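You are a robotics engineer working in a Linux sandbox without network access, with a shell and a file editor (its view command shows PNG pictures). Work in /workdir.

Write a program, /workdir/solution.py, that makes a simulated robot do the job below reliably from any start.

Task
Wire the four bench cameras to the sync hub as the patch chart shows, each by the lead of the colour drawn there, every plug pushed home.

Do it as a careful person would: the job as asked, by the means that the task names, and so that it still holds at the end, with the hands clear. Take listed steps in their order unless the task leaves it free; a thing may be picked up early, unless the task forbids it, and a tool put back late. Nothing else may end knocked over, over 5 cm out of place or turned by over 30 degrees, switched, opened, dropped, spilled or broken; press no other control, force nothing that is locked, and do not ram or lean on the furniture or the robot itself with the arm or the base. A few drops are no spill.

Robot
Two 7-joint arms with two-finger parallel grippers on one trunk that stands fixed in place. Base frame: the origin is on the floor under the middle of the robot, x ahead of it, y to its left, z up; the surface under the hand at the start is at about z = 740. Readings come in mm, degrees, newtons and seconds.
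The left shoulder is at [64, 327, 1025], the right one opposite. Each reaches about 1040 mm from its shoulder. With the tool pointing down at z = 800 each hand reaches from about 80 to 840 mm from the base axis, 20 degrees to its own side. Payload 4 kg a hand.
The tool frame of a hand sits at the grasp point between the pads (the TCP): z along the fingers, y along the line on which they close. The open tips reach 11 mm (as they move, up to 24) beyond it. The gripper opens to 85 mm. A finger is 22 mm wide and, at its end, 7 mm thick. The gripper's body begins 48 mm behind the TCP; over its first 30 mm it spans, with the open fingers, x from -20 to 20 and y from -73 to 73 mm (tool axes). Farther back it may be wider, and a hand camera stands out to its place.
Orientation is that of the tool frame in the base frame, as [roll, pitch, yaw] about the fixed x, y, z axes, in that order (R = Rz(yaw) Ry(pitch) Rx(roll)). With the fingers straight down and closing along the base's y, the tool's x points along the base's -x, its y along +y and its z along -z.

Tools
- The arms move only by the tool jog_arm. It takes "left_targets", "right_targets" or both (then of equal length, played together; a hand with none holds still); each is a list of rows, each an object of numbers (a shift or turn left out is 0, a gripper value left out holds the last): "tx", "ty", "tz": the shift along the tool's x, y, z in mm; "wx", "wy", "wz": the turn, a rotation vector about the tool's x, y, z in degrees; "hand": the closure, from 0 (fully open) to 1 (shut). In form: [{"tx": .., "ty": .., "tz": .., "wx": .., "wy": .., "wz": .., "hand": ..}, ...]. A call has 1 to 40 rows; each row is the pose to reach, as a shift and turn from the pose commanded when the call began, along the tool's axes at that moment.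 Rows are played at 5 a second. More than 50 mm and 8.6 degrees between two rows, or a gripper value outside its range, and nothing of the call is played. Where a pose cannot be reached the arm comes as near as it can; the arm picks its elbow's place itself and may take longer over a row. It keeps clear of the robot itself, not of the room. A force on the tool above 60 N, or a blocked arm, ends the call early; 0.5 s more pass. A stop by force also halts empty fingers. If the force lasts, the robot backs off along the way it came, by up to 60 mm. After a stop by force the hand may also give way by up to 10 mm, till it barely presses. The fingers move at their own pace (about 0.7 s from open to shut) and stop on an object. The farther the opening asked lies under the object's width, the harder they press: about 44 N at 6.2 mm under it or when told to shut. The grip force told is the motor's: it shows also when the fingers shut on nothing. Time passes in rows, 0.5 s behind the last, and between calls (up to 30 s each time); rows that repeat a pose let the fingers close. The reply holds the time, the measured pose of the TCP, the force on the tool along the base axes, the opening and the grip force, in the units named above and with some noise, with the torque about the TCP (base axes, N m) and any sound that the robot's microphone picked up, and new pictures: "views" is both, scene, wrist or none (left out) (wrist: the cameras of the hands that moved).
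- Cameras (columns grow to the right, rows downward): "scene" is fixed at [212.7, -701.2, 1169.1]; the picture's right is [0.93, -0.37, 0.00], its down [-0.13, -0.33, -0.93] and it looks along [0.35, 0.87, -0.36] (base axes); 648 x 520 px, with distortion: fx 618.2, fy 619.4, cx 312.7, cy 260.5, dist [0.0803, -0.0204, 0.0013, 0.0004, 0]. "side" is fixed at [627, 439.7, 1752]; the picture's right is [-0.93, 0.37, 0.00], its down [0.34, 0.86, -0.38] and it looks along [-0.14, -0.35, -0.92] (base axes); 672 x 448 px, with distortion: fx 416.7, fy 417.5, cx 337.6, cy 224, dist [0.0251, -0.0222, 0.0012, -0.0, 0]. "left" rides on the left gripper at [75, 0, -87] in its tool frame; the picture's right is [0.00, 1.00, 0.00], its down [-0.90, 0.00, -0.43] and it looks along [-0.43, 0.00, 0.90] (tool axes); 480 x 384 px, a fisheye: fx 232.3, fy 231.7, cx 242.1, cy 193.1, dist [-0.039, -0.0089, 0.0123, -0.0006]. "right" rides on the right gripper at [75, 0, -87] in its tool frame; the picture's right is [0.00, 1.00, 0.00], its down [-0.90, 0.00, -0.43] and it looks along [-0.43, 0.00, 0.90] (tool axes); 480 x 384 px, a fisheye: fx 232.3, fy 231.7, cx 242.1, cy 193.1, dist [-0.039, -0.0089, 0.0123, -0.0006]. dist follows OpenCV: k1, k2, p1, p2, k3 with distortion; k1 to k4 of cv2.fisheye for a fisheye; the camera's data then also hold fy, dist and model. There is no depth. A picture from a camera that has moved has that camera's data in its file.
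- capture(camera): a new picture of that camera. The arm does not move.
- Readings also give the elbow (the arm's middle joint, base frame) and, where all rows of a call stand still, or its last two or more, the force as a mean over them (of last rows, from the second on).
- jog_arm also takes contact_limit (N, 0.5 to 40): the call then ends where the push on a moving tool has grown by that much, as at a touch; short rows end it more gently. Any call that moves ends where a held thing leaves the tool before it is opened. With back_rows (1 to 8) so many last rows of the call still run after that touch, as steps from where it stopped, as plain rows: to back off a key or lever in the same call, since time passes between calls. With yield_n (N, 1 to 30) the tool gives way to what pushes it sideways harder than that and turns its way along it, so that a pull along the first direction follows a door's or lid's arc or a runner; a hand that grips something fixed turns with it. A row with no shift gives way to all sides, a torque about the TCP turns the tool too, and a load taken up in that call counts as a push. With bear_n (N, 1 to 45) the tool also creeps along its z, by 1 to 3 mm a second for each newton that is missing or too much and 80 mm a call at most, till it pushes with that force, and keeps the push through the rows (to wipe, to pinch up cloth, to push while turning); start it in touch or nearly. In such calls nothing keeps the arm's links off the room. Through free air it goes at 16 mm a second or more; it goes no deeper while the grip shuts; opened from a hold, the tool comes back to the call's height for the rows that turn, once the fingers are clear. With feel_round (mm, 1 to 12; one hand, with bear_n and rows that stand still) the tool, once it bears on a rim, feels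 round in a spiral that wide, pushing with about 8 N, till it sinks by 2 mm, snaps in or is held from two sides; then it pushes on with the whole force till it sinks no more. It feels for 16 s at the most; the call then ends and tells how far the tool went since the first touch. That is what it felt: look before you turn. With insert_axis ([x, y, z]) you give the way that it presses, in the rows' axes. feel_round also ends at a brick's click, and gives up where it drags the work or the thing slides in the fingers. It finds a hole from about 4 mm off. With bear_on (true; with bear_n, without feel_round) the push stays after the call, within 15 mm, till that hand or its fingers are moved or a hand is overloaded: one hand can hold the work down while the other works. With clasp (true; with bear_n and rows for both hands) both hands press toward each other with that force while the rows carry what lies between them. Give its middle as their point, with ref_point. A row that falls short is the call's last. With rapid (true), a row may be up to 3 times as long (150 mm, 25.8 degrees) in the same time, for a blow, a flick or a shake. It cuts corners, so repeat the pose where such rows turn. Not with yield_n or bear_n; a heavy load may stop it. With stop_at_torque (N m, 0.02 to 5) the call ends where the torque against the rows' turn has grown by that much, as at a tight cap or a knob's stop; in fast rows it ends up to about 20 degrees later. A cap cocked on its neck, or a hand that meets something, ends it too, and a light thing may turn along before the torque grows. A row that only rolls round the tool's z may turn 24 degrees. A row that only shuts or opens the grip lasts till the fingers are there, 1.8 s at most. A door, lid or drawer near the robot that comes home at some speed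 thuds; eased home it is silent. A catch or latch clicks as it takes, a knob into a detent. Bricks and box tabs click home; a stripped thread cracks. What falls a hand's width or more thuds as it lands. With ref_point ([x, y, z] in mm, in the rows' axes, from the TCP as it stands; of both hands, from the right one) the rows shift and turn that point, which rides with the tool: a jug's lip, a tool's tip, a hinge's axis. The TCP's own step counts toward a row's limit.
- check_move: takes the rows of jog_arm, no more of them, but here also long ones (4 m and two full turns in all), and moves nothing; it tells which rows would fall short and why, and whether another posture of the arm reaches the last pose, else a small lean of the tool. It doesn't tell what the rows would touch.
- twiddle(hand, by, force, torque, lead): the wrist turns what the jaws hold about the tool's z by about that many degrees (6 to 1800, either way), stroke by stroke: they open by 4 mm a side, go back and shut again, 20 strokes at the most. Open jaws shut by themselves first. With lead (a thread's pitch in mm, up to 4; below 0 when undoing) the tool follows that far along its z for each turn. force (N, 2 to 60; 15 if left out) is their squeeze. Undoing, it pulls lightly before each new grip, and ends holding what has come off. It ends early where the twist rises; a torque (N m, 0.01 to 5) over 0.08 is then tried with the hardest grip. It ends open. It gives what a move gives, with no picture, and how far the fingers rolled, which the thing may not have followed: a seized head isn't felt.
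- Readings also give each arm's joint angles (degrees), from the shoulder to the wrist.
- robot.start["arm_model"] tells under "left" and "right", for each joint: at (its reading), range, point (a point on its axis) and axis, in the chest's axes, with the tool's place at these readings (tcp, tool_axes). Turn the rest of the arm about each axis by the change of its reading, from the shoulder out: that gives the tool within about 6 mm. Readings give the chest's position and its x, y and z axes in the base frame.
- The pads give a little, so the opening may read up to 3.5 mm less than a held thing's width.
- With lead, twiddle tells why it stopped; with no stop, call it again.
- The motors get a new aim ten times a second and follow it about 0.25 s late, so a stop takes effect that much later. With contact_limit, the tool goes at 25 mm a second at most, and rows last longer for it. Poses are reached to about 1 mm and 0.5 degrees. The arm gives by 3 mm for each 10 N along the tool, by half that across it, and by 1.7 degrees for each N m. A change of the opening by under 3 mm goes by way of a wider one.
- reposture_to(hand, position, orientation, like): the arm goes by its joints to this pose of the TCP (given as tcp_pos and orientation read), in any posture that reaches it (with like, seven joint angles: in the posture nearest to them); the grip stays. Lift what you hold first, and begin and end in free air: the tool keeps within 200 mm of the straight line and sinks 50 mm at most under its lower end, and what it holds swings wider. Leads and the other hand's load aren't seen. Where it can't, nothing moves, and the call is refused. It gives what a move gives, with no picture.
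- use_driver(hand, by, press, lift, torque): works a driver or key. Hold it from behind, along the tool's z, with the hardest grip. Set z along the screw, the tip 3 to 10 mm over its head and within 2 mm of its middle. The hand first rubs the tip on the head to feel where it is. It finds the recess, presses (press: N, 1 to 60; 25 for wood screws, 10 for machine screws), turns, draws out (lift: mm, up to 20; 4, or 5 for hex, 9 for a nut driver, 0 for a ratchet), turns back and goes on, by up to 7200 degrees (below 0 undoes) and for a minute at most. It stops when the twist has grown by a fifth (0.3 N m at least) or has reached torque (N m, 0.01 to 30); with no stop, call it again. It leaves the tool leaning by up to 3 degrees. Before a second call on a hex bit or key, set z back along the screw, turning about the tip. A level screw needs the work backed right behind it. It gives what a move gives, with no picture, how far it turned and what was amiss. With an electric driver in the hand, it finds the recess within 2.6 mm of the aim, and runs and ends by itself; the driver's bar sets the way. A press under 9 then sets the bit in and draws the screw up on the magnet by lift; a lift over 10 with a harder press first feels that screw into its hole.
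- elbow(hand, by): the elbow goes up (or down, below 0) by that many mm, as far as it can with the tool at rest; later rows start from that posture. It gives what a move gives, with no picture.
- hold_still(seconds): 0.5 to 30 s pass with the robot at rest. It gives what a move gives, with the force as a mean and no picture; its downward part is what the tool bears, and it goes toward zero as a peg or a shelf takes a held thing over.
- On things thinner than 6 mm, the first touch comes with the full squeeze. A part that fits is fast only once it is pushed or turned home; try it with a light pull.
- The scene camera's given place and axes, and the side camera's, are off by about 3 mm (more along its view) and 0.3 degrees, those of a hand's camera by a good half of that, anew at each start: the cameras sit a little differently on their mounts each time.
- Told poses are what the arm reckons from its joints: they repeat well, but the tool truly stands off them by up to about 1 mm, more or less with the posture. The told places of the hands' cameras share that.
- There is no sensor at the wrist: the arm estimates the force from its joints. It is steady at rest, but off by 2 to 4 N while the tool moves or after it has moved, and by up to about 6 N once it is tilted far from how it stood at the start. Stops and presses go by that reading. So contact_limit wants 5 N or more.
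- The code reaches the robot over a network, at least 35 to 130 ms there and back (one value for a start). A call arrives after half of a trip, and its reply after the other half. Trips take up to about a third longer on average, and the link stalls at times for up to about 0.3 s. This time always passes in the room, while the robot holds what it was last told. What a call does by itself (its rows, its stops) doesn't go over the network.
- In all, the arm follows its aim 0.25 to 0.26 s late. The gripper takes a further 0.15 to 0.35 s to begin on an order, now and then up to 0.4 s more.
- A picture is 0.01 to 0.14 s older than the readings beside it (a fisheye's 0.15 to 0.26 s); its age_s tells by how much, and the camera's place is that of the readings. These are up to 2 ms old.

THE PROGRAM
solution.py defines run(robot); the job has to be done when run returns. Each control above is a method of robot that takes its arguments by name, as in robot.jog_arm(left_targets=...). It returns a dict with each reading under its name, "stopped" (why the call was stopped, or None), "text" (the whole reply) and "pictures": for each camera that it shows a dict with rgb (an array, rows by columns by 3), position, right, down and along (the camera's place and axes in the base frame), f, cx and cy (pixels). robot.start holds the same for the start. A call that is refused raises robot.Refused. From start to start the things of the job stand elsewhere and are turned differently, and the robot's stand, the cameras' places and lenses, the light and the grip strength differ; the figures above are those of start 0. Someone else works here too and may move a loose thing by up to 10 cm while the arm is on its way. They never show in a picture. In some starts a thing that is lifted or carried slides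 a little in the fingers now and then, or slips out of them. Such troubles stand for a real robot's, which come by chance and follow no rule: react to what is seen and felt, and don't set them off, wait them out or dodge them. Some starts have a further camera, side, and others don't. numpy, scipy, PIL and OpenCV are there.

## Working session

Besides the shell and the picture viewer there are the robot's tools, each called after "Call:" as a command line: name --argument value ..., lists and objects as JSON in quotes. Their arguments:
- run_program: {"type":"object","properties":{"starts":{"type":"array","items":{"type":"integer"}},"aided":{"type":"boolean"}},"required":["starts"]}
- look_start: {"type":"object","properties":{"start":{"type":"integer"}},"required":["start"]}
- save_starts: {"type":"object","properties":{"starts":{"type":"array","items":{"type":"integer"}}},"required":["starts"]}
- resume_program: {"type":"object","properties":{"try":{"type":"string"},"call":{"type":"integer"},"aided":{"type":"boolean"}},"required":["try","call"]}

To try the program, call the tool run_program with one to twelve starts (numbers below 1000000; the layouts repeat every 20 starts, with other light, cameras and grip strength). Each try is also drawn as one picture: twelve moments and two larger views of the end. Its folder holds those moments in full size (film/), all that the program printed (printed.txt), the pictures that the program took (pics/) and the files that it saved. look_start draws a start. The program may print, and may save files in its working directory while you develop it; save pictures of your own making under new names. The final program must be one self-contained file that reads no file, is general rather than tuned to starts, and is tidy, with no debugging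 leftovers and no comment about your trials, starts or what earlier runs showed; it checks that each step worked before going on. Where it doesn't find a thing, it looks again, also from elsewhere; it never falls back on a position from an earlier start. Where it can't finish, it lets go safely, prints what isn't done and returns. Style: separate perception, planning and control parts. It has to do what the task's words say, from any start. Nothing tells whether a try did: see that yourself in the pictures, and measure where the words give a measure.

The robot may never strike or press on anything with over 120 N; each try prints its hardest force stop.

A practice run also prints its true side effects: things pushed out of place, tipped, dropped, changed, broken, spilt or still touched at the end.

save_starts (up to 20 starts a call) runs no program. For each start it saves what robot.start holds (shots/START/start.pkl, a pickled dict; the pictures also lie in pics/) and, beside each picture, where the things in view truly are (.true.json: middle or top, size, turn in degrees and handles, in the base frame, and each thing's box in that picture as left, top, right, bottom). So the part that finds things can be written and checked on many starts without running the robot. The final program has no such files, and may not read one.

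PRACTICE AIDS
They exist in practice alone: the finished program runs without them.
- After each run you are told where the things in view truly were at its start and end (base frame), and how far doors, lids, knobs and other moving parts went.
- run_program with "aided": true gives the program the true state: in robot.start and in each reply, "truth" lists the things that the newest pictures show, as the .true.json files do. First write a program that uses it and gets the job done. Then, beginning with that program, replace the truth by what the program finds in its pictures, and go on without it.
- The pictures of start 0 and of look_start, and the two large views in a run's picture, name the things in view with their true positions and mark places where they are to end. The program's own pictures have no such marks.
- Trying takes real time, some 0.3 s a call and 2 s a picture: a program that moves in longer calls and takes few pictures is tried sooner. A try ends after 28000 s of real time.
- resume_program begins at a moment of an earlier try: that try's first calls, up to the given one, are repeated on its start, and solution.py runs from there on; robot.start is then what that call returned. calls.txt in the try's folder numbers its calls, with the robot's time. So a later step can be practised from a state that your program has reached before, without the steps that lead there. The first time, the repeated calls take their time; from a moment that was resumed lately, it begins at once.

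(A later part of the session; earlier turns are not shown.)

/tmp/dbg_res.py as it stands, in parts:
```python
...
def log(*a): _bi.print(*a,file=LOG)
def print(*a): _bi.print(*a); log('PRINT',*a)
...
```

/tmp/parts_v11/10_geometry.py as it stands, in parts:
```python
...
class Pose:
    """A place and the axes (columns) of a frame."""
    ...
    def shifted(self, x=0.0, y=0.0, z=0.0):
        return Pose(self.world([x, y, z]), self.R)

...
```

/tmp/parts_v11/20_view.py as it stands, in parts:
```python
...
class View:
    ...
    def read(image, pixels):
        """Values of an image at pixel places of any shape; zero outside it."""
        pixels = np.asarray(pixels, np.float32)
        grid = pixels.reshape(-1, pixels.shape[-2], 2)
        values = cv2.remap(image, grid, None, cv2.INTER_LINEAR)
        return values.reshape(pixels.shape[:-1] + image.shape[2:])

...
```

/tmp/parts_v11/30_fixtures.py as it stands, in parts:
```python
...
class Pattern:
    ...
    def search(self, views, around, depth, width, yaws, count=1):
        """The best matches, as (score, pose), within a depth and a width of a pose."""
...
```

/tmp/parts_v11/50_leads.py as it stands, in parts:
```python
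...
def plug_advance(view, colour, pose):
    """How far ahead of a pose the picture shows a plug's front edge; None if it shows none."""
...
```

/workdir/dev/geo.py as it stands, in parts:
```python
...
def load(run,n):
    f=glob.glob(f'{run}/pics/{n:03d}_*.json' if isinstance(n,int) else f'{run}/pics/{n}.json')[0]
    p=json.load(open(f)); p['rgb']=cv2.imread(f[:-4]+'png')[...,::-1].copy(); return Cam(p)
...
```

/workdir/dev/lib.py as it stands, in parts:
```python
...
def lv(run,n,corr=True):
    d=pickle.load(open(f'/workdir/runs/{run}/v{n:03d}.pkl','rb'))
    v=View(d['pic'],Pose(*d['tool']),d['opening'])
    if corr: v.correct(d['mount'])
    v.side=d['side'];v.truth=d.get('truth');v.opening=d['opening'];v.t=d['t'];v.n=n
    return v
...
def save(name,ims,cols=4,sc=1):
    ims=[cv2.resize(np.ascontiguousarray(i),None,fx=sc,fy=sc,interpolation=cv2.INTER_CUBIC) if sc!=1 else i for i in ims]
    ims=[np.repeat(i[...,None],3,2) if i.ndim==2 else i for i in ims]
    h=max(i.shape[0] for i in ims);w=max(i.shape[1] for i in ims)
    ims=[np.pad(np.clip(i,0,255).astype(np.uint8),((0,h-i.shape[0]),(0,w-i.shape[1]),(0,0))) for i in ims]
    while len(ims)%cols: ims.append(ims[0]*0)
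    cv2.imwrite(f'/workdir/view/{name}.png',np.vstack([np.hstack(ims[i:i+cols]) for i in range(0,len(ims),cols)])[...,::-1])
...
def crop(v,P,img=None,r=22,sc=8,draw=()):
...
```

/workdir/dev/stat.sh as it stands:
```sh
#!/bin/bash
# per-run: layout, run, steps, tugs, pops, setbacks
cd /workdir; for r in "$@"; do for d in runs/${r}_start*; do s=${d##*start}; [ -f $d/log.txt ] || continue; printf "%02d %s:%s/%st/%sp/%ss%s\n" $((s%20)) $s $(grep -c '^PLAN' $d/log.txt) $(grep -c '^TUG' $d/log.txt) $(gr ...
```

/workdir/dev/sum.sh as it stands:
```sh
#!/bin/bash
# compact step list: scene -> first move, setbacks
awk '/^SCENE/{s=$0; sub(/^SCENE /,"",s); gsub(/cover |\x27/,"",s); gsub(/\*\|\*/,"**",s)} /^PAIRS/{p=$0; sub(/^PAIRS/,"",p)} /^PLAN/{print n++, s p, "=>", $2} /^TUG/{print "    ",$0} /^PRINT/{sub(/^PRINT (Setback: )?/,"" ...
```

Call:
run_program --starts '[241,261,281,246,266,249,236,256,224,238,232,200]'

```text
start 241: the program ran to its end; ended at 731 s after 381 calls; force stops 0; side effects: none; picture: runs/033_start241/film.png
truly, at the start (base frame, mm): yellow patch lead middle [377.0, 61.0, 744.0]; yellow plug middle [476.0, 146.0, 746.0], turned -67.0 degrees; yellow plug middle [505.0, 73.0, 747.0], turned -70.0 degrees; red patch lead middle [374.0, -117.0, 744.0]; red plug middle [505.0, -123.0, 746.0], turned -110.0 degrees; red plug middle [474.0, -197.0, 746.0], turned -112.0 degrees; green patch lead middle [377.0, 412.0, 743.0]; green plug middle [500.0, 453.0, 746.0], turned -90.0 degrees; green plug middle [500.0, 373.0, 746.0], turned -90.0 degrees; blue patch lead middle [378.0, -4.0, 745.0]; blue plug middle [513.0, 15.0, 746.0], turned -99.0 degrees; blue plug middle [486.0, -68.0, 747.0], turned -102.0 degrees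; patch chart middle [827.0, 162.0, 918.0], turned -86.0 degrees
truly, at the end (base frame, mm): yellow patch lead middle [438.0, 239.0, 760.0]; yellow plug middle [547.0, 390.0, 782.0], turned -90.0 degrees; yellow plug middle [547.0, 97.0, 782.0], turned -90.0 degrees; red patch lead middle [431.0, 154.0, 758.0]; red plug middle [547.0, 270.0, 782.0], turned -90.0 degrees; red plug middle [546.0, 29.0, 783.0], turned -91.0 degrees; green patch lead middle [431.0, 13.0, 759.0]; green plug middle [547.0, 131.0, 782.0], turned -90.0 degrees; green plug middle [546.0, -110.0, 782.0], turned -90.0 degrees; blue patch lead middle [440.0, -84.0, 757.0]; blue plug middle [546.0, 63.0, 782.0], turned -90.0 degrees; blue plug middle [546.0, -230.0, 782.0], turned -90.0 degrees
Setback: the red plug has slid in the fingers.
All four cameras are wired as the chart shows.

start 261: the program ran to its end; ended at 744 s after 363 calls; force stops 0; side effects: none; picture: runs/033_start261/film.png
truly, at the start (base frame, mm): yellow patch lead middle [377.0, 61.0, 744.0]; yellow plug middle [476.0, 146.0, 746.0], turned -67.0 degrees; yellow plug middle [505.0, 73.0, 747.0], turned -70.0 degrees; red patch lead middle [374.0, -117.0, 744.0]; red plug middle [505.0, -123.0, 746.0], turned -110.0 degrees; red plug middle [474.0, -197.0, 746.0], turned -112.0 degrees; green patch lead middle [377.0, 412.0, 743.0]; green plug middle [500.0, 453.0, 746.0], turned -90.0 degrees; green plug middle [500.0, 373.0, 746.0], turned -90.0 degrees; blue patch lead middle [378.0, -4.0, 745.0]; blue plug middle [513.0, 15.0, 746.0], turned -99.0 degrees; blue plug middle [486.0, -68.0, 747.0], turned -102.0 degrees; patch chart middle [827.0, 162.0, 918.0], turned -86.0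 degrees
truly, at the end (base frame, mm): yellow patch lead middle [438.0, 238.0, 759.0]; yellow plug middle [547.0, 390.0, 782.0], turned -90.0 degrees; yellow plug middle [546.0, 97.0, 782.0], turned -90.0 degrees; red patch lead middle [431.0, 154.0, 757.0]; red plug middle [547.0, 270.0, 782.0], turned -90.0 degrees; red plug middle [546.0, 29.0, 782.0], turned -90.0 degrees; green patch lead middle [431.0, 13.0, 759.0]; green plug middle [547.0, 131.0, 782.0], turned -90.0 degrees; green plug middle [546.0, -110.0, 782.0], turned -90.0 degrees; blue patch lead middle [440.0, -83.0, 757.0]; blue plug middle [546.0, 63.0, 782.0], turned -90.0 degrees; blue plug middle [546.0, -230.0, 782.0], turned -90.0 degrees
Setback: the red plug slipped out of the fingers.
All four cameras are wired as the chart shows.

start 281: the program ran to its end; ended at 823 s after 363 calls; force stops 0; side effects: none; picture: runs/033_start281/film.png
truly, at the start (base frame, mm): yellow patch lead middle [377.0, 61.0, 744.0]; yellow plug middle [476.0, 146.0, 746.0], turned -67.0 degrees; yellow plug middle [505.0, 73.0, 747.0], turned -70.0 degrees; red patch lead middle [374.0, -117.0, 744.0]; red plug middle [505.0, -123.0, 746.0], turned -110.0 degrees; red plug middle [474.0, -197.0, 746.0], turned -112.0 degrees; green patch lead middle [377.0, 412.0, 743.0]; green plug middle [500.0, 453.0, 746.0], turned -90.0 degrees; green plug middle [500.0, 373.0, 746.0], turned -90.0 degrees; blue patch lead middle [378.0, -4.0, 745.0]; blue plug middle [513.0, 15.0, 746.0], turned -99.0 degrees; blue plug middle [486.0, -68.0, 747.0], turned -102.0 degrees; patch chart middle [827.0, 162.0, 918.0], turned -86.0 degrees
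truly, at the end (base frame, mm): yellow patch lead middle [440.0, 244.0, 757.0]; yellow plug middle [547.0, 390.0, 782.0], turned -90.0 degrees; yellow plug middle [547.0, 97.0, 782.0], turned -90.0 degrees; red patch lead middle [431.0, 146.0, 758.0]; red plug middle [547.0, 270.0, 781.0], turned -90.0 degrees; red plug middle [546.0, 29.0, 782.0], turned -90.0 degrees; green patch lead middle [431.0, 12.0, 758.0]; green plug middle [547.0, 131.0, 782.0], turned -90.0 degrees; green plug middle [546.0, -110.0, 782.0], turned -90.0 degrees; blue patch lead middle [440.0, -83.0, 757.0]; blue plug middle [546.0, 63.0, 782.0], turned -90.0 degrees; blue plug middle [546.0, -230.0, 782.0], turned -90.0 degrees
Setback: the blue plug slipped out of the fingers.
Setback: the blue plug slipped out of the fingers.
All four cameras are wired as the chart shows.

start 246: the program ran to its end; ended at 534 s after 309 calls; force stops 0; side effects: none; picture: runs/033_start246/film.png
truly, at the start (base frame, mm): yellow patch lead middle [384.0, 15.0, 743.0]; yellow plug middle [478.0, 104.0, 746.0], turned -65.0 degrees; yellow plug middle [512.0, 31.0, 746.0], turned -65.0 degrees; red patch lead middle [303.0, -239.0, 744.0]; red plug middle [427.0, -242.0, 747.0], turned -114.0 degrees; red plug middle [406.0, -338.0, 746.0], turned -118.0 degrees; green patch lead middle [311.0, 288.0, 743.0]; green plug middle [429.0, 341.0, 746.0], turned -84.0 degrees; green plug middle [438.0, 261.0, 746.0], turned -84.0 degrees; blue patch lead middle [304.0, -117.0, 744.0]; blue plug middle [401.0, -24.0, 747.0], turned -62.0 degrees; blue plug middle [428.0, -100.0, 746.0], turned -64.0 degrees; patch chart middle [775.0, 73.0, 918.0], turned -90.0 degrees
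truly, at the end (base frame, mm): yellow patch lead middle [447.0, 120.0, 760.0]; yellow plug middle [547.0, 290.0, 782.0], turned -90.0 degrees; yellow plug middle [547.0, -3.0, 782.0], turned -90.0 degrees; red patch lead middle [445.0, 28.0, 761.0]; red plug middle [546.0, 170.0, 782.0], turned -91.0 degrees; red plug middle [546.0, -71.0, 782.0], turned -89.0 degrees; green patch lead middle [431.0, -90.0, 759.0]; green plug middle [546.0, 31.0, 782.0], turned -90.0 degrees; green plug middle [547.0, -210.0, 782.0], turned -90.0 degrees; blue patch lead middle [457.0, -153.0, 762.0]; blue plug middle [546.0, -37.0, 781.0], turned -90.0 degrees; blue plug middle [546.0, -330.0, 782.0], turned -90.0 degrees; patch chart middle [775.0, 73.0, 918.0], turned -90.0 degrees
Setback: something is in the way of the left hand's fingers.
All four cameras are wired as the chart shows.

start 266: the program ran to its end; ended at 592 s after 340 calls; force stops 0; side effects: none; picture: runs/033_start266/film.png
truly, at the start (base frame, mm): yellow patch lead middle [384.0, 15.0, 743.0]; yellow plug middle [478.0, 104.0, 746.0], turned -65.0 degrees; yellow plug middle [512.0, 31.0, 746.0], turned -65.0 degrees; red patch lead middle [303.0, -239.0, 744.0]; red plug middle [426.0, -243.0, 747.0], turned -114.0 degrees; red plug middle [405.0, -338.0, 746.0], turned -118.0 degrees; green patch lead middle [311.0, 288.0, 743.0]; green plug middle [429.0, 341.0, 746.0], turned -84.0 degrees; green plug middle [438.0, 261.0, 746.0], turned -84.0 degrees; blue patch lead middle [304.0, -117.0, 744.0]; blue plug middle [401.0, -25.0, 747.0], turned -62.0 degrees; blue plug middle [428.0, -100.0, 746.0], turned -64.0 degrees; patch chart middle [775.0, 73.0, 918.0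], turned -90.0 degrees
truly, at the end (base frame, mm): yellow patch lead middle [438.0, 140.0, 759.0]; yellow plug middle [547.0, 290.0, 782.0], turned -90.0 degrees; yellow plug middle [546.0, -3.0, 782.0], turned -90.0 degrees; red patch lead middle [432.0, 56.0, 756.0]; red plug middle [547.0, 170.0, 782.0], turned -90.0 degrees; red plug middle [546.0, -71.0, 782.0], turned -91.0 degrees; green patch lead middle [431.0, -89.0, 758.0]; green plug middle [547.0, 31.0, 782.0], turned -90.0 degrees; green plug middle [546.0, -210.0, 782.0], turned -90.0 degrees; blue patch lead middle [439.0, -183.0, 758.0]; blue plug middle [546.0, -38.0, 782.0], turned -90.0 degrees; blue plug middle [546.0, -330.0, 782.0], turned -90.0 degrees; patch chart middle [775.0, 73.0, 918.0], turned -90.0 degrees
Setback: the red plug has slid in the fingers.
Setback: the left hand was stopped: stopped in row 4 (left hand): the held thing left the tool; the commanded pose is now the measured one.
Setback: the green plug slipped out of the fingers.
Setback: something is in the way of the right hand's fingers.
Setback: something is in the way of the right hand's fingers.
All four cameras are wired as the chart shows.

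start 249: the program ran to its end; ended at 481 s after 304 calls; force stops 0; side effects: none; picture: runs/033_start249/film.png
truly, at the start (base frame, mm): yellow patch lead middle [460.0, 105.0, 743.0]; yellow plug middle [589.0, 110.0, 746.0], turned -106.0 degrees; yellow plug middle [567.0, 33.0, 746.0], turned -106.0 degrees; red patch lead middle [486.0, -136.0, 744.0]; red plug middle [613.0, -155.0, 746.0], turned -115.0 degrees; red plug middle [580.0, -227.0, 746.0], turned -116.0 degrees; green patch lead middle [537.0, 317.0, 743.0]; green plug middle [655.0, 371.0, 746.0], turned -83.0 degrees; green plug middle [664.0, 292.0, 746.0], turned -83.0 degrees; blue patch lead middle [486.0, -96.0, 744.0]; blue plug middle [602.0, -31.0, 746.0], turned -79.0 degrees; blue plug middle [613.0, -112.0, 747.0], turned -78.0 degrees
truly, at the end (base frame, mm): yellow patch lead middle [588.0, 189.0, 759.0]; yellow plug middle [697.0, 340.0, 782.0], turned -90.0 degrees; yellow plug middle [697.0, 47.0, 782.0], turned -90.0 degrees; red patch lead middle [582.0, 107.0, 757.0]; red plug middle [697.0, 219.0, 782.0], turned -90.0 degrees; red plug middle [696.0, -21.0, 782.0], turned -90.0 degrees; green patch lead middle [580.0, -40.0, 758.0]; green plug middle [696.0, 81.0, 781.0], turned -90.0 degrees; green plug middle [696.0, -160.0, 782.0], turned -90.0 degrees; blue patch lead middle [590.0, -135.0, 757.0]; blue plug middle [696.0, 12.0, 782.0], turned -90.0 degrees; blue plug middle [696.0, -280.0, 782.0], turned -90.0 degrees; patch chart middle [941.0, -26.0, 918.0], turned -92.0 degrees
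Setback: the green plug has slid in the fingers.
All four cameras are wired as the chart shows.

start 236: the program ran to its end; ended at 497 s after 295 calls; force stops 0; side effects: none; picture: runs/033_start236/film.png
truly, at the start (base frame, mm): yellow patch lead middle [345.0, 40.0, 744.0]; yellow plug middle [472.0, 18.0, 746.0], turned -117.0 degrees; yellow plug middle [437.0, -53.0, 747.0], turned -121.0 degrees; red patch lead middle [328.0, -401.0, 743.0]; red plug middle [437.0, -332.0, 746.0], turned -76.0 degrees; red plug middle [457.0, -410.0, 746.0], turned -76.0 degrees; green patch lead middle [249.0, 168.0, 743.0]; green plug middle [378.0, 172.0, 746.0], turned -106.0 degrees; green plug middle [356.0, 97.0, 747.0], turned -106.0 degrees; blue patch lead middle [341.0, -87.0, 743.0]; blue plug middle [469.0, -109.0, 746.0], turned -118.0 degrees; blue plug middle [431.0, -180.0, 746.0], turned -118.0 degrees; patch chart middle [776.0, -172.0, 918.0], turned -79.0 degrees
truly, at the end (base frame, mm): yellow patch lead middle [389.0, 43.0, 756.0]; yellow plug middle [497.0, 190.0, 782.0], turned -90.0 degrees; yellow plug middle [496.0, -103.0, 782.0], turned -90.0 degrees; red patch lead middle [381.0, -51.0, 758.0]; red plug middle [496.0, 70.0, 782.0], turned -90.0 degrees; red plug middle [496.0, -171.0, 782.0], turned -90.0 degrees; green patch lead middle [381.0, -198.0, 757.0]; green plug middle [496.0, -69.0, 782.0], turned -90.0 degrees; green plug middle [496.0, -310.0, 782.0], turned -90.0 degrees; blue patch lead middle [388.0, -281.0, 760.0]; blue plug middle [496.0, -137.0, 782.0], turned -90.0 degrees; blue plug middle [496.0, -430.0, 782.0], turned -90.0 degrees
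All four cameras are wired as the chart shows.

start 256: the program ran to its end; ended at 458 s after 281 calls; force stops 0; side effects: none; picture: runs/033_start256/film.png
truly, at the start (base frame, mm): yellow patch lead middle [345.0, 40.0, 744.0]; yellow plug middle [472.0, 19.0, 746.0], turned -117.0 degrees; yellow plug middle [437.0, -53.0, 747.0], turned -121.0 degrees; red patch lead middle [328.0, -401.0, 743.0]; red plug middle [437.0, -332.0, 746.0], turned -76.0 degrees; red plug middle [457.0, -410.0, 746.0], turned -76.0 degrees; green patch lead middle [249.0, 168.0, 743.0]; green plug middle [378.0, 172.0, 746.0], turned -106.0 degrees; green plug middle [356.0, 97.0, 747.0], turned -106.0 degrees; blue patch lead middle [341.0, -87.0, 743.0]; blue plug middle [469.0, -109.0, 746.0], turned -118.0 degrees; blue plug middle [431.0, -180.0, 746.0], turned -118.0 degrees; patch chart middle [776.0, -172.0, 918.0], turned -79.0 degrees
truly, at the end (base frame, mm): yellow patch lead middle [389.0, 43.0, 756.0]; yellow plug middle [496.0, 190.0, 781.0], turned -90.0 degrees; yellow plug middle [497.0, -103.0, 782.0], turned -90.0 degrees; red patch lead middle [381.0, -53.0, 759.0]; red plug middle [496.0, 70.0, 782.0], turned -90.0 degrees; red plug middle [497.0, -171.0, 782.0], turned -90.0 degrees; green patch lead middle [381.0, -188.0, 758.0]; green plug middle [497.0, -69.0, 782.0], turned -90.0 degrees; green plug middle [496.0, -310.0, 782.0], turned -90.0 degrees; blue patch lead middle [390.0, -282.0, 757.0]; blue plug middle [497.0, -137.0, 782.0], turned -90.0 degrees; blue plug middle [496.0, -430.0, 782.0], turned -90.0 degrees
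All four cameras are wired as the chart shows.

start 224: the program ran to its end; ended at 658 s after 326 calls; force stops 0; side effects: none; picture: runs/033_start224/film.png
truly, at the start (base frame, mm): yellow patch lead middle [292.0, 196.0, 744.0]; yellow plug middle [410.0, 249.0, 746.0], turned -84.0 degrees; yellow plug middle [419.0, 169.0, 746.0], turned -84.0 degrees; red patch lead middle [332.0, -233.0, 743.0]; red plug middle [459.0, -211.0, 746.0], turned -98.0 degrees; red plug middle [448.0, -290.0, 746.0], turned -98.0 degrees; green patch lead middle [273.0, 305.0, 744.0]; green plug middle [381.0, 380.0, 746.0], turned -76.0 degrees; green plug middle [401.0, 297.0, 747.0], turned -73.0 degrees; blue patch lead middle [271.0, -26.0, 743.0]; blue plug middle [380.0, 43.0, 746.0], turned -75.0 degrees; blue plug middle [400.0, -34.0, 746.0], turned -75.0 degrees; patch chart middle [763.0, -2.0, 918.0], turned -75.0 degrees
truly, at the end (base frame, mm): yellow patch lead middle [389.0, 244.0, 757.0]; yellow plug middle [497.0, 390.0, 782.0], turned -90.0 degrees; yellow plug middle [497.0, 97.0, 782.0], turned -90.0 degrees; red patch lead middle [381.0, 149.0, 758.0]; red plug middle [497.0, 270.0, 782.0], turned -90.0 degrees; red plug middle [497.0, 29.0, 782.0], turned -90.0 degrees; green patch lead middle [382.0, 2.0, 756.0]; green plug middle [497.0, 131.0, 782.0], turned -90.0 degrees; green plug middle [496.0, -110.0, 782.0], turned -90.0 degrees; blue patch lead middle [388.0, -81.0, 760.0]; blue plug middle [496.0, 63.0, 782.0], turned -90.0 degrees; blue plug middle [496.0, -230.0, 782.0], turned -90.0 degrees; patch chart middle [763.0, -2.0, 918.0], turned -75.0 degrees
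All four cameras are wired as the chart shows.

start 238: the program ran to its end; ended at 505 s after 304 calls; force stops 0; side effects: none; picture: runs/033_start238/film.png
truly, at the start (base frame, mm): yellow patch lead middle [470.0, 37.0, 743.0]; yellow plug middle [552.0, 139.0, 746.0], turned -56.0 degrees; yellow plug middle [595.0, 72.0, 747.0], turned -60.0 degrees; red patch lead middle [475.0, -255.0, 743.0]; red plug middle [592.0, -201.0, 746.0], turned -83.0 degrees; red plug middle [602.0, -281.0, 746.0], turned -83.0 degrees; green patch lead middle [531.0, 227.0, 743.0]; green plug middle [649.0, 280.0, 746.0], turned -84.0 degrees; green plug middle [658.0, 200.0, 746.0], turned -84.0 degrees; blue patch lead middle [502.0, -5.0, 744.0]; blue plug middle [631.0, 4.0, 746.0], turned -104.0 degrees; blue plug middle [611.0, -74.0, 746.0], turned -104.0 degrees
truly, at the end (base frame, mm): yellow patch lead middle [589.0, 193.0, 756.0]; yellow plug middle [697.0, 340.0, 782.0], turned -90.0 degrees; yellow plug middle [696.0, 47.0, 782.0], turned -90.0 degrees; red patch lead middle [581.0, 97.0, 759.0]; red plug middle [697.0, 220.0, 782.0], turned -90.0 degrees; red plug middle [697.0, -21.0, 782.0], turned -90.0 degrees; green patch lead middle [581.0, -37.0, 758.0]; green plug middle [697.0, 80.0, 782.0], turned -90.0 degrees; green plug middle [696.0, -160.0, 782.0], turned -90.0 degrees; blue patch lead middle [590.0, -134.0, 756.0]; blue plug middle [696.0, 12.0, 782.0], turned -90.0 degrees; blue plug middle [696.0, -280.0, 781.0], turned -90.0 degrees
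Setback: the left hand was stopped: stopped in row 6 (left hand): the held thing left the tool; the commanded pose is now the measured one.
All four cameras are wired as the chart shows.

start 232: the program ran to its end; ended at 892 s after 637 calls; force stops 0; side effects: none; picture: runs/033_start232/film.png
truly, at the start (base frame, mm): yellow patch lead middle [420.0, 1.0, 743.0]; yellow plug middle [516.0, 84.0, 746.0], turned -68.0 degrees; yellow plug middle [552.0, 10.0, 746.0], turned -67.0 degrees; red patch lead middle [454.0, -188.0, 744.0]; red plug middle [584.0, -186.0, 746.0], turned -108.0 degrees; red plug middle [559.0, -261.0, 746.0], turned -108.0 degrees; green patch lead middle [375.0, 275.0, 741.0]; green plug middle [491.0, 332.0, 746.0], turned -82.0 degrees; green plug middle [503.0, 253.0, 746.0], turned -82.0 degrees; blue patch lead middle [427.0, -98.0, 745.0]; blue plug middle [549.0, -48.0, 747.0], turned -83.0 degrees; blue plug middle [551.0, -128.0, 747.0], turned -84.0 degrees
truly, at the end (base frame, mm): yellow patch lead middle [539.0, 193.0, 757.0]; yellow plug middle [647.0, 340.0, 782.0], turned -90.0 degrees; yellow plug middle [647.0, 47.0, 782.0], turned -90.0 degrees; red patch lead middle [531.0, 97.0, 758.0]; red plug middle [647.0, 220.0, 782.0], turned -90.0 degrees; red plug middle [646.0, -21.0, 781.0], turned -90.0 degrees; green patch lead middle [534.0, -49.0, 758.0]; green plug middle [646.0, 81.0, 781.0], turned -90.0 degrees; green plug middle [646.0, -160.0, 781.0], turned -90.0 degrees; blue patch lead middle [537.0, -126.0, 758.0]; blue plug middle [647.0, 12.0, 782.0], turned -90.0 degrees; blue plug middle [646.0, -280.0, 782.0], turned -90.0 degrees
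Setback: the green plug isn't home.
Setback: the green plug isn't home.
Setback: the green plug isn't home.
Setback: the green plug isn't home.
Setback: the green plug isn't home.
Setback: the green plug isn't home.
Setback: the green plug isn't home.
Setback: the green plug isn't home.
All four cameras are wired as the chart shows.

start 200: the program ran to its end; ended at 426 s after 256 calls; force stops 0; side effects: none; picture: runs/033_start200/film.png
truly, at the start (base frame, mm): yellow patch lead middle [402.0, 72.0, 744.0]; yellow plug middle [516.0, 151.0, 746.0], turned -67.0 degrees; yellow plug middle [505.0, 99.0, 747.0], turned -55.0 degrees; red patch lead middle [470.0, -241.0, 743.0]; red plug middle [561.0, -148.0, 746.0], turned -62.0 degrees; red plug middle [598.0, -219.0, 746.0], turned -62.0 degrees; green patch lead middle [475.0, 428.0, 743.0]; green plug middle [604.0, 422.0, 746.0], turned -111.0 degrees; green plug middle [576.0, 347.0, 746.0], turned -111.0 degrees; blue patch lead middle [493.0, -32.0, 743.0]; blue plug middle [610.0, 23.0, 746.0], turned -79.0 degrees; blue plug middle [620.0, -56.0, 746.0], turned -83.0 degrees
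truly, at the end (base frame, mm): yellow patch lead middle [539.0, 243.0, 756.0]; yellow plug middle [646.0, 390.0, 781.0], turned -90.0 degrees; yellow plug middle [646.0, 97.0, 782.0], turned -90.0 degrees; red patch lead middle [531.0, 150.0, 759.0]; red plug middle [647.0, 270.0, 782.0], turned -90.0 degrees; red plug middle [646.0, 29.0, 782.0], turned -90.0 degrees; green patch lead middle [531.0, 3.0, 758.0]; green plug middle [646.0, 131.0, 782.0], turned -90.0 degrees; green plug middle [646.0, -110.0, 782.0], turned -90.0 degrees; blue patch lead middle [538.0, -80.0, 760.0]; blue plug middle [646.0, 63.0, 782.0], turned -90.0 degrees; blue plug middle [646.0, -230.0, 782.0], turned -90.0 degrees
Setback: the green plug has slid in the fingers.
All four cameras are wired as the chart shows.
```

```bash
cd /workdir; dev/stat.sh 033; dev/sum.sh 033_start232 | cut -c1-170 | tail -24; grep -n -B14 -m2 "isn't home" runs/033_start232/log.txt | cut -c1-150; awk '/^   look/{b=$2} /isn.t home/{printf "%s ",b}' runs/033_start232/log.txt
```

```text
 200:11/1s
01  241:18/1s 261:18/1s 281:18/2s
04  224:16
06  246:13/1s 266:17/1t/5s
09  249:14/1s
12  232:12/8s
16  236:13 256:12
18  238:14/1s
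0 y:-131,59,21|-94,-15,24 r:-61,-219,-16|-86,-295,-17 g:-157,304,10|-145,224,7 b:-95,-76,9|-94,-156,6 [] yb0b rb2b => bRr>(-150,-224,-15)
1 y:-130,60,26|-94,-15,25 r:-63,-217,-9|-104,-292,-13 g:-157,303,9|-145,224,7 b:-95,-76,9|-147,-225,-14 [] yb0b rb1r => yRl>3
2 y:-129,60,16|* r:-63,-217,-9|-104,-292,-13 g:-157,304,10|-145,224,7 b:-103,-83,10|-147,-225,-14 [] rb1r => bLl>4
3 y:-129,60,16|* r:-63,-218,-13|-104,-293,-15 g:-156,304,9|-145,224,8 b:*|-141,-239,-45 [] rb1r => yLl>(-70,192,30)
4 y:-69,194,32|* r:-63,-218,-13|-104,-292,-15 g:-157,304,9|-145,224,7 b:*|-141,-238,-45 [] rb1r => gRl>(-110,-96,-45)
5 y:-68,193,31|* r:-63,-218,-13|-104,-293,-15 g:-163,297,70|-109,-94,-45 b:*|-141,-239,-45 [] rb1r gb1g => gLl>2
6 y:-68,194,31|* r:-63,-218,-13|-104,-292,-15 g:*|-106,-93,-30 b:*|-141,-239,-45 [] yg1g rb1r gb1g => gRr>C
7 y:-68,193,31|* r:-63,-218,-13|-104,-293,-15 g:** b:*|-141,-239,-45 [] yg1g rb1r gb1g => yLl>A
8 y:** r:-63,-218,-13|-104,-293,-15 g:** b:*|-141,-239,-45 [] yg1g rb1r gb1g => rLr>(-190,64,45)
9 y:** r:-191,60,53|-112,-283,-42 g:** b:*|-141,-242,-54 [bR<r0.9] yr1 yg1g rb0r gb1g => rRr>5
10 y:** r:-187,71,58|* g:** b:*|-141,-242,-54 [] yr1 yg1g rg1r rb1r gb1g => rLl>B
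11 y:** r:** g:** b:*|-141,-242,-54 [] yr1r yg1g rg1r rb1r gb1g => bRr>D
     ! the green plug isn't home.
     ! the green plug isn't home.
     ! the green plug isn't home.
     ! the green plug isn't home.
     ! the green plug isn't home.
     ! the green plug isn't home.
     ! the green plug isn't home.
     ! the green plug isn't home.
     ! All four cameras are wired as the chart shows.
403-   #294 r 467.9 3 [ 640.2 -160.   805.2] -0.1 F [-0.6  1.   2. ] w 19.2 E [365, -293, 1312] j [8, 47, -18, 88, 32, 36, 136]
404-   #295 r 469.8 7 [ 610.6 -159.5  875.1] -0.1 F [-0.5  1.8  0.3] w 19.2 E [320, -307, 1355] j [6, 39, -22, 90, 29, 42, 138]
405-   look 92 right
406-   advance green 0.7
407-   #297 r 471.3 1 [ 638.2 -160.3  874.3] -0.0 F [0.4 1.6 1.5] w 21.3 E [337, -309, 1341] j [6, 42, -23, 84, 29, 45, 140]
408-   #298 r 472.2 2 [ 638.5 -159.8  826.5] -0.1 F [-0.3  0.   1.7] w 21.3 E [357, -300, 1321] j [7, 46, -20, 86, 32, 40, 137]
409-   #299 r 473.7 3 [ 637.7 -159.5  804.6] -0.1 F [-0.8 -1.   1. ] w 21.3 E [366, -297, 1312] j [7, 47, -20, 88, 33, 36, 136] contact_limit
410-   #300 r 475.2 3 [ 637.8 -159.7  805. ] -0.1 F [-0.3  0.9  1.1] w 15.1 E [366, -298, 1312] j [7, 47, -20, 88, 33, 36, 136]
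411-   depth [-3.3  0.1  0. ]
412-   #301 r 477.0 7 [ 640.4 -159.9  804.3] -0.1 F [1.1 0.6 1.7] w 14.9 E [369, -299, 1308] j [7, 48, -20, 86, 32, 38, 137] contact_limit stopped in 
413-   #302 r 478.4 3 [ 639.5 -159.6  805.3] -0.1 F [-0.1  0.   1.7] w 19.2 E [367, -299, 1311] j [7, 47, -20, 88, 33, 37, 136]
414-   #303 r 480.3 7 [ 608.8 -159.6  874.6] -0.1 F [0.  0.2 1.6] w 19.2 E [321, -313, 1354] j [5, 39, -24, 90, 30, 43, 137]
415-   look 93 right
416-   advance green 0.1
417:PRINT Setback: the green plug isn't home.
--
452-   #330 r 511.1 3 [ 640.  -159.8  804.6] 0.2 F [ 0.  -0.3  1.8] w 19.2 E [371, -307, 1308] j [5, 48, -23, 87, 36, 38, 134]
453-   #331 r 513.1 7 [ 609.2 -160.1  874.3] 0.2 F [-1.   0.   1.3] w 19.2 E [326, -321, 1351] j [3, 40, -27, 90, 33, 44, 136]
454-   look 104 right
455-   advance green 0.3
456-   #333 r 514.6 1 [ 638.  -159.4  875.1] -0.3 F [-1.7  0.4  0.8] w 21.3 E [341, -318, 1338] j [4, 42, -26, 84, 33, 46, 137]
457-   #334 r 515.6 2 [ 637.5 -160.2  826.3] 0.2 F [-0.5 -0.2  2. ] w 21.3 E [360, -311, 1319] j [5, 46, -24, 87, 36, 40, 134]
458-   #335 r 517.0 3 [ 638.2 -159.5  804.9] 0.2 F [-0.2  1.   1.5] w 21.3 E [371, -308, 1308] j [5, 48, -23, 88, 37, 38, 133] contact_limit
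459-   #336 r 518.5 3 [ 638.  -159.8  804.9] 0.1 F [-0.4  0.1  1.4] w 15.1 E [371, -308, 1308] j [5, 48, -23, 88, 37, 38, 133]
460-   depth [-3.7  0.1 -0. ]
461-   #337 r 520.5 8 [ 639.6 -159.7  804.6] 0.0 F [-0.7 -1.5  1.5] w 14.9 E [374, -310, 1305] j [5, 49, -24, 86, 36, 39, 134] contact_limit stopped i
462-   #338 r 522.0 3 [ 639.5 -159.7  804.7] 0.1 F [-1.8 -0.7  0.8] w 19.2 E [372, -308, 1306] j [5, 48, -24, 87, 37, 39, 134]
463-   #339 r 523.9 7 [ 608.6 -160.   874.3] 0.1 F [ 0.6 -0.3  0.9] w 19.2 E [327, -322, 1350] j [3, 40, -27, 90, 34, 44, 135]
464-   look 105 right
465-   advance green 0.7
466:PRINT Setback: the green plug isn't home.
93 105 117 129 141 153 166 179 
```

```bash
cd /workdir; sed -n 372,402p runs/033_start232/log.txt | grep -v "#" | tr '\n' ';'; echo; grep -n -B32 "yLl>A" runs/033_start232/log.txt | grep -E "advance|look" | tail -5; tail -60 runs/033_start232/log.txt | grep -E "advance|look" | tr '\n' ';'; grep -n "class Sighting" -A48 parts/40_calib.py parts/20_view.py parts/30_fixtures.py | cut -d- -f3- ; grep -n "PLUG_FRONT" parts/*.py; cd dev; cat > t47.py <<'E'
from lib import *
run='033_start232'; cal=pickle.load(open(f'../runs/{run}/cal.pkl','rb')); S=Pose(*cal['right'][1]['C'])
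ims=[]
for n in (91,92,93,104,105,179,190,191):
    v=lv(run,n); print(n,v.side,plug_advance(v,'green',S.shifted(x=-4)))
    ims.append(crop(v,S.p,r=28,sc=8,draw=[(S,(255,0,255))]))
save('a',ims,4)
E
python3 t47.py
```

```text
   look 83 right;   advance blue 3.1;   look 84 left;   look 85 right;   look 86 left;   advance yellow 3.4;   look 87 left;   advance yellow 3.4;   look 88 left;   advance red 3.8;   look 89 left;   advance green 2.9;   look 90 right;   advance red 2.7;   look 91 right;   advance green 0.8;   depth [-3.2  0.   0. ];
235-   advance green 0.9
244-   look 55 right
245-   advance green 0.8
247-   look 56 left
248-   look 57 right
   look 187 left;   advance green 2.3;   look 188 left;   advance green 1.9;   look 189 right;   advance red 2.3;   look 190 right;   advance red 2.2;   look 191 right;   advance green 0.8;   look 192 right;   advance green 0.4;   look 193 right;   advance green 0.8;   look 194 right;   advance blue 4.6;   look 195 right;   advance blue 3.1;parts/20_view.py:126:class Sighting:
    """Where a picture shows the edges of a thing, looked for near where a pose puts them."""

    def __init__(self, view, image, edges, pose, reach, clear=None):
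        points = pose.world(edges.points)
        pixels = view.project(points)
        along = unit(view.project(points + 0.1 * edges.along @ pose.R.T) - pixels)
        bright = view.project(points + 0.1 * edges.bright @ pose.R.T) - pixels
        normals = along[:, ::-1] * [1, -1]
        normals *= np.sign((normals * bright).sum(axis=1, keepdims=True))

        steps = np.arange(-reach - 1.5, reach + 1.6, 0.25)
        across = pixels[:, None] + steps[:, None] * normals[:, None]
        profile = np.mean([view.read(image, across + k * along[:, None]) for k in (-1, 0, 1)], axis=0)
        slope = ndimage.gaussian_filter1d(profile, 2.5, axis=1, order=1, mode="nearest")[:, 5:-5]
        peak = slope.argmax(axis=1)
        inner = np.clip(peak, 1, slope.shape[1] - 2)
        before, top, after = (slope[np.arange(len(peak)), inner + k] for k in (-1, 0, 1))
        offset = steps[5 + inner] + 0.125 * (before - after) / np.minimum(before - 2 * top + after, -1e-9)

        visible = np.ones(len(peak), bool) if clear is None else view.read(clear, pixels) > 0.99
        good = visible & (peak == inner) & (top > 0)
        if good.any():
            good &= top > 0.3 * np.percentile(top[good], 70)
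        self.view, self.share = view, good.mean()
        self.points, self.normals = edges.points[good], normals[good]
        self.pixels = (pixels + offset[:, None] * normals)[good]

    def misses(self, pose):
        """By how many pixels the edges miss what was seen, with the thing at a pose."""
        return ((self.view.project(pose.world(self.points)) - self.pixels) * self.normals).sum(axis=1)
parts/50_leads.py:26:PLUG_FRONT = Edges.of([([0, -4, BODY_HEIGHT / 2], [0, 4, BODY_HEIGHT / 2], [-1, 0, 0])], 1.0)
parts/50_leads.py:95:    edge = Sighting(view, view.chroma(colour), PLUG_FRONT, pose, 10)
91 right 0.8377476164411077
92 right 0.6672978488235911
93 right 0.08739087477258532
104 right 0.3164646186898465
105 right 0.6807176026033604
179 right 0.2187464104874201
190 right 0.7482006762803826
191 right 0.7818267487586544
```

View /workdir/view/a.png

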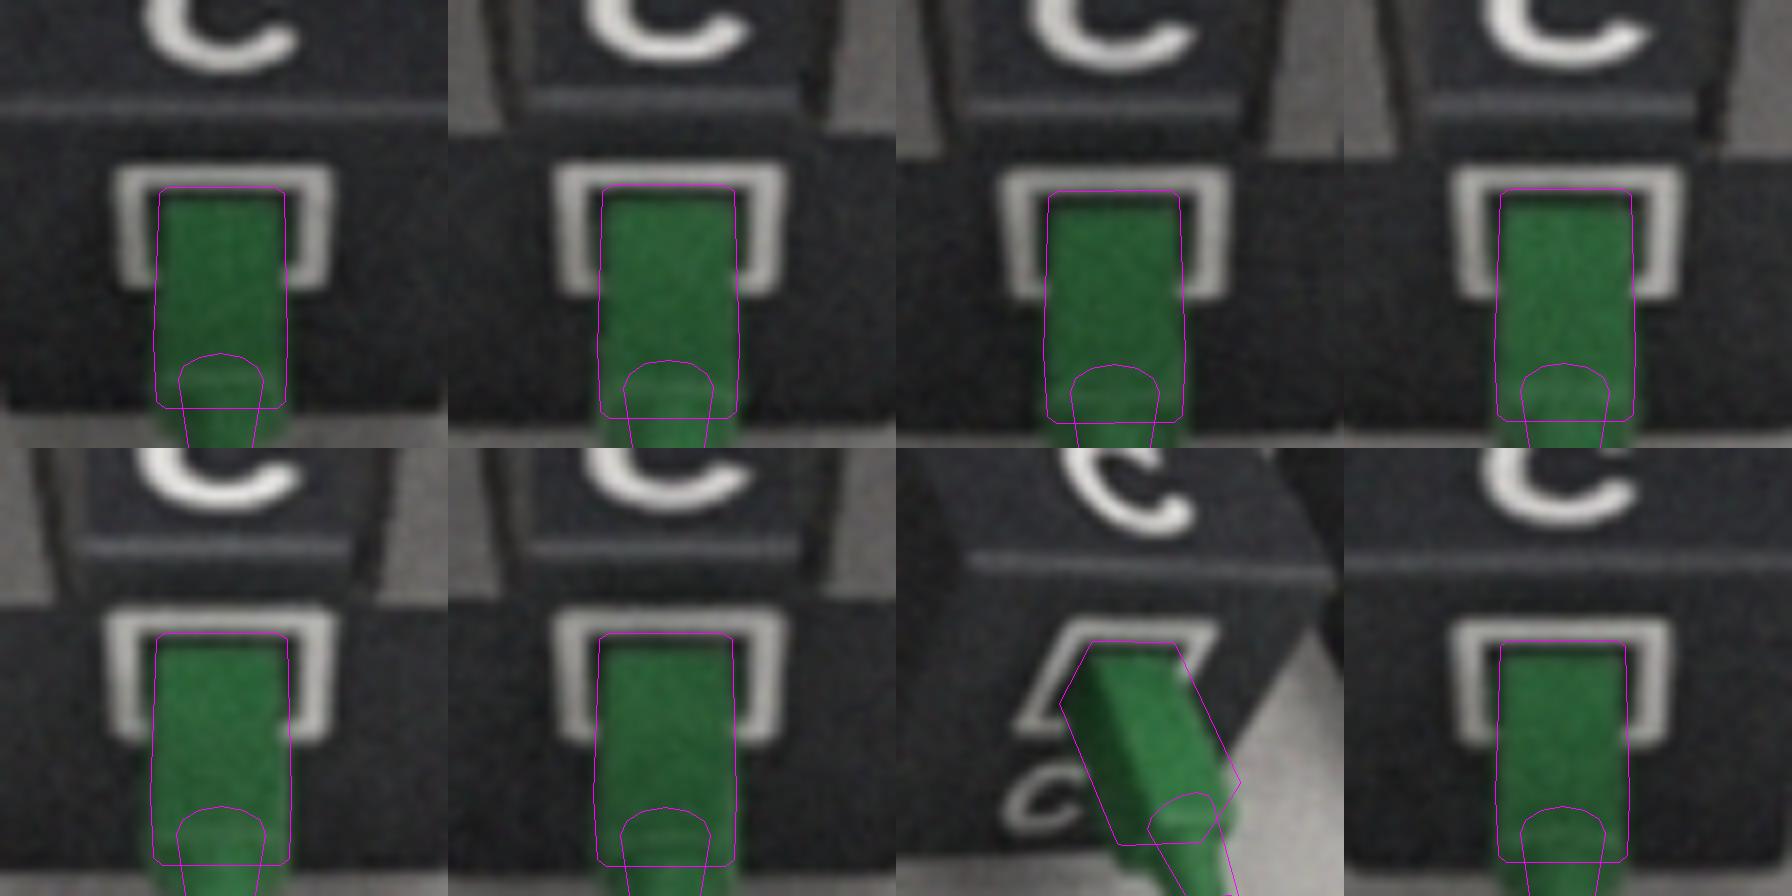

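```bash
cd /workdir; cat > /tmp/g.py <<'E'
import glob,re,numpy as np
A=[]
for f in sorted(glob.glob('runs/02[0-8]*/log.txt')+glob.glob('runs/03[13]*/log.txt')):
    L=open(f).read().split('\n')
    for i,l in enumerate(L):
        if l.startswith('   advance') and 'None' not in l:
            prev=[x for x in L[max(0,i-8):i] if x.startswith('   #')]
            if not prev: continue
            w=float(re.search(r' w ([\d.]+)',prev[-1]).group(1))
            if w>17:
                a=float(l.split()[-1]); nxt=[x for x in L[i+1:i+12]]
                snap=any('snap' in x for x in nxt[:9]) and a<2.3
                A.append(a)
                if (a<1.0 or snap) and '232' not in f: print(f.split('/')[1],l.split()[1],a,'snap on push' if snap else '',[x.split()[-1] for x in nxt if x.startswith('   advance')][:1])
print(len(A),np.percentile(A,[0.5,2,10,50,90,99]))
E
python3 /tmp/g.py | tail -30
```

```text
026_start159 blue 0.9  ['2.2']
027_start166 blue -0.2 snap on push ['3.3']
028_start193 blue -1.3 snap on push ['3.6']
1484 [0.3   0.9   2.2   3.    3.8   4.617]
```

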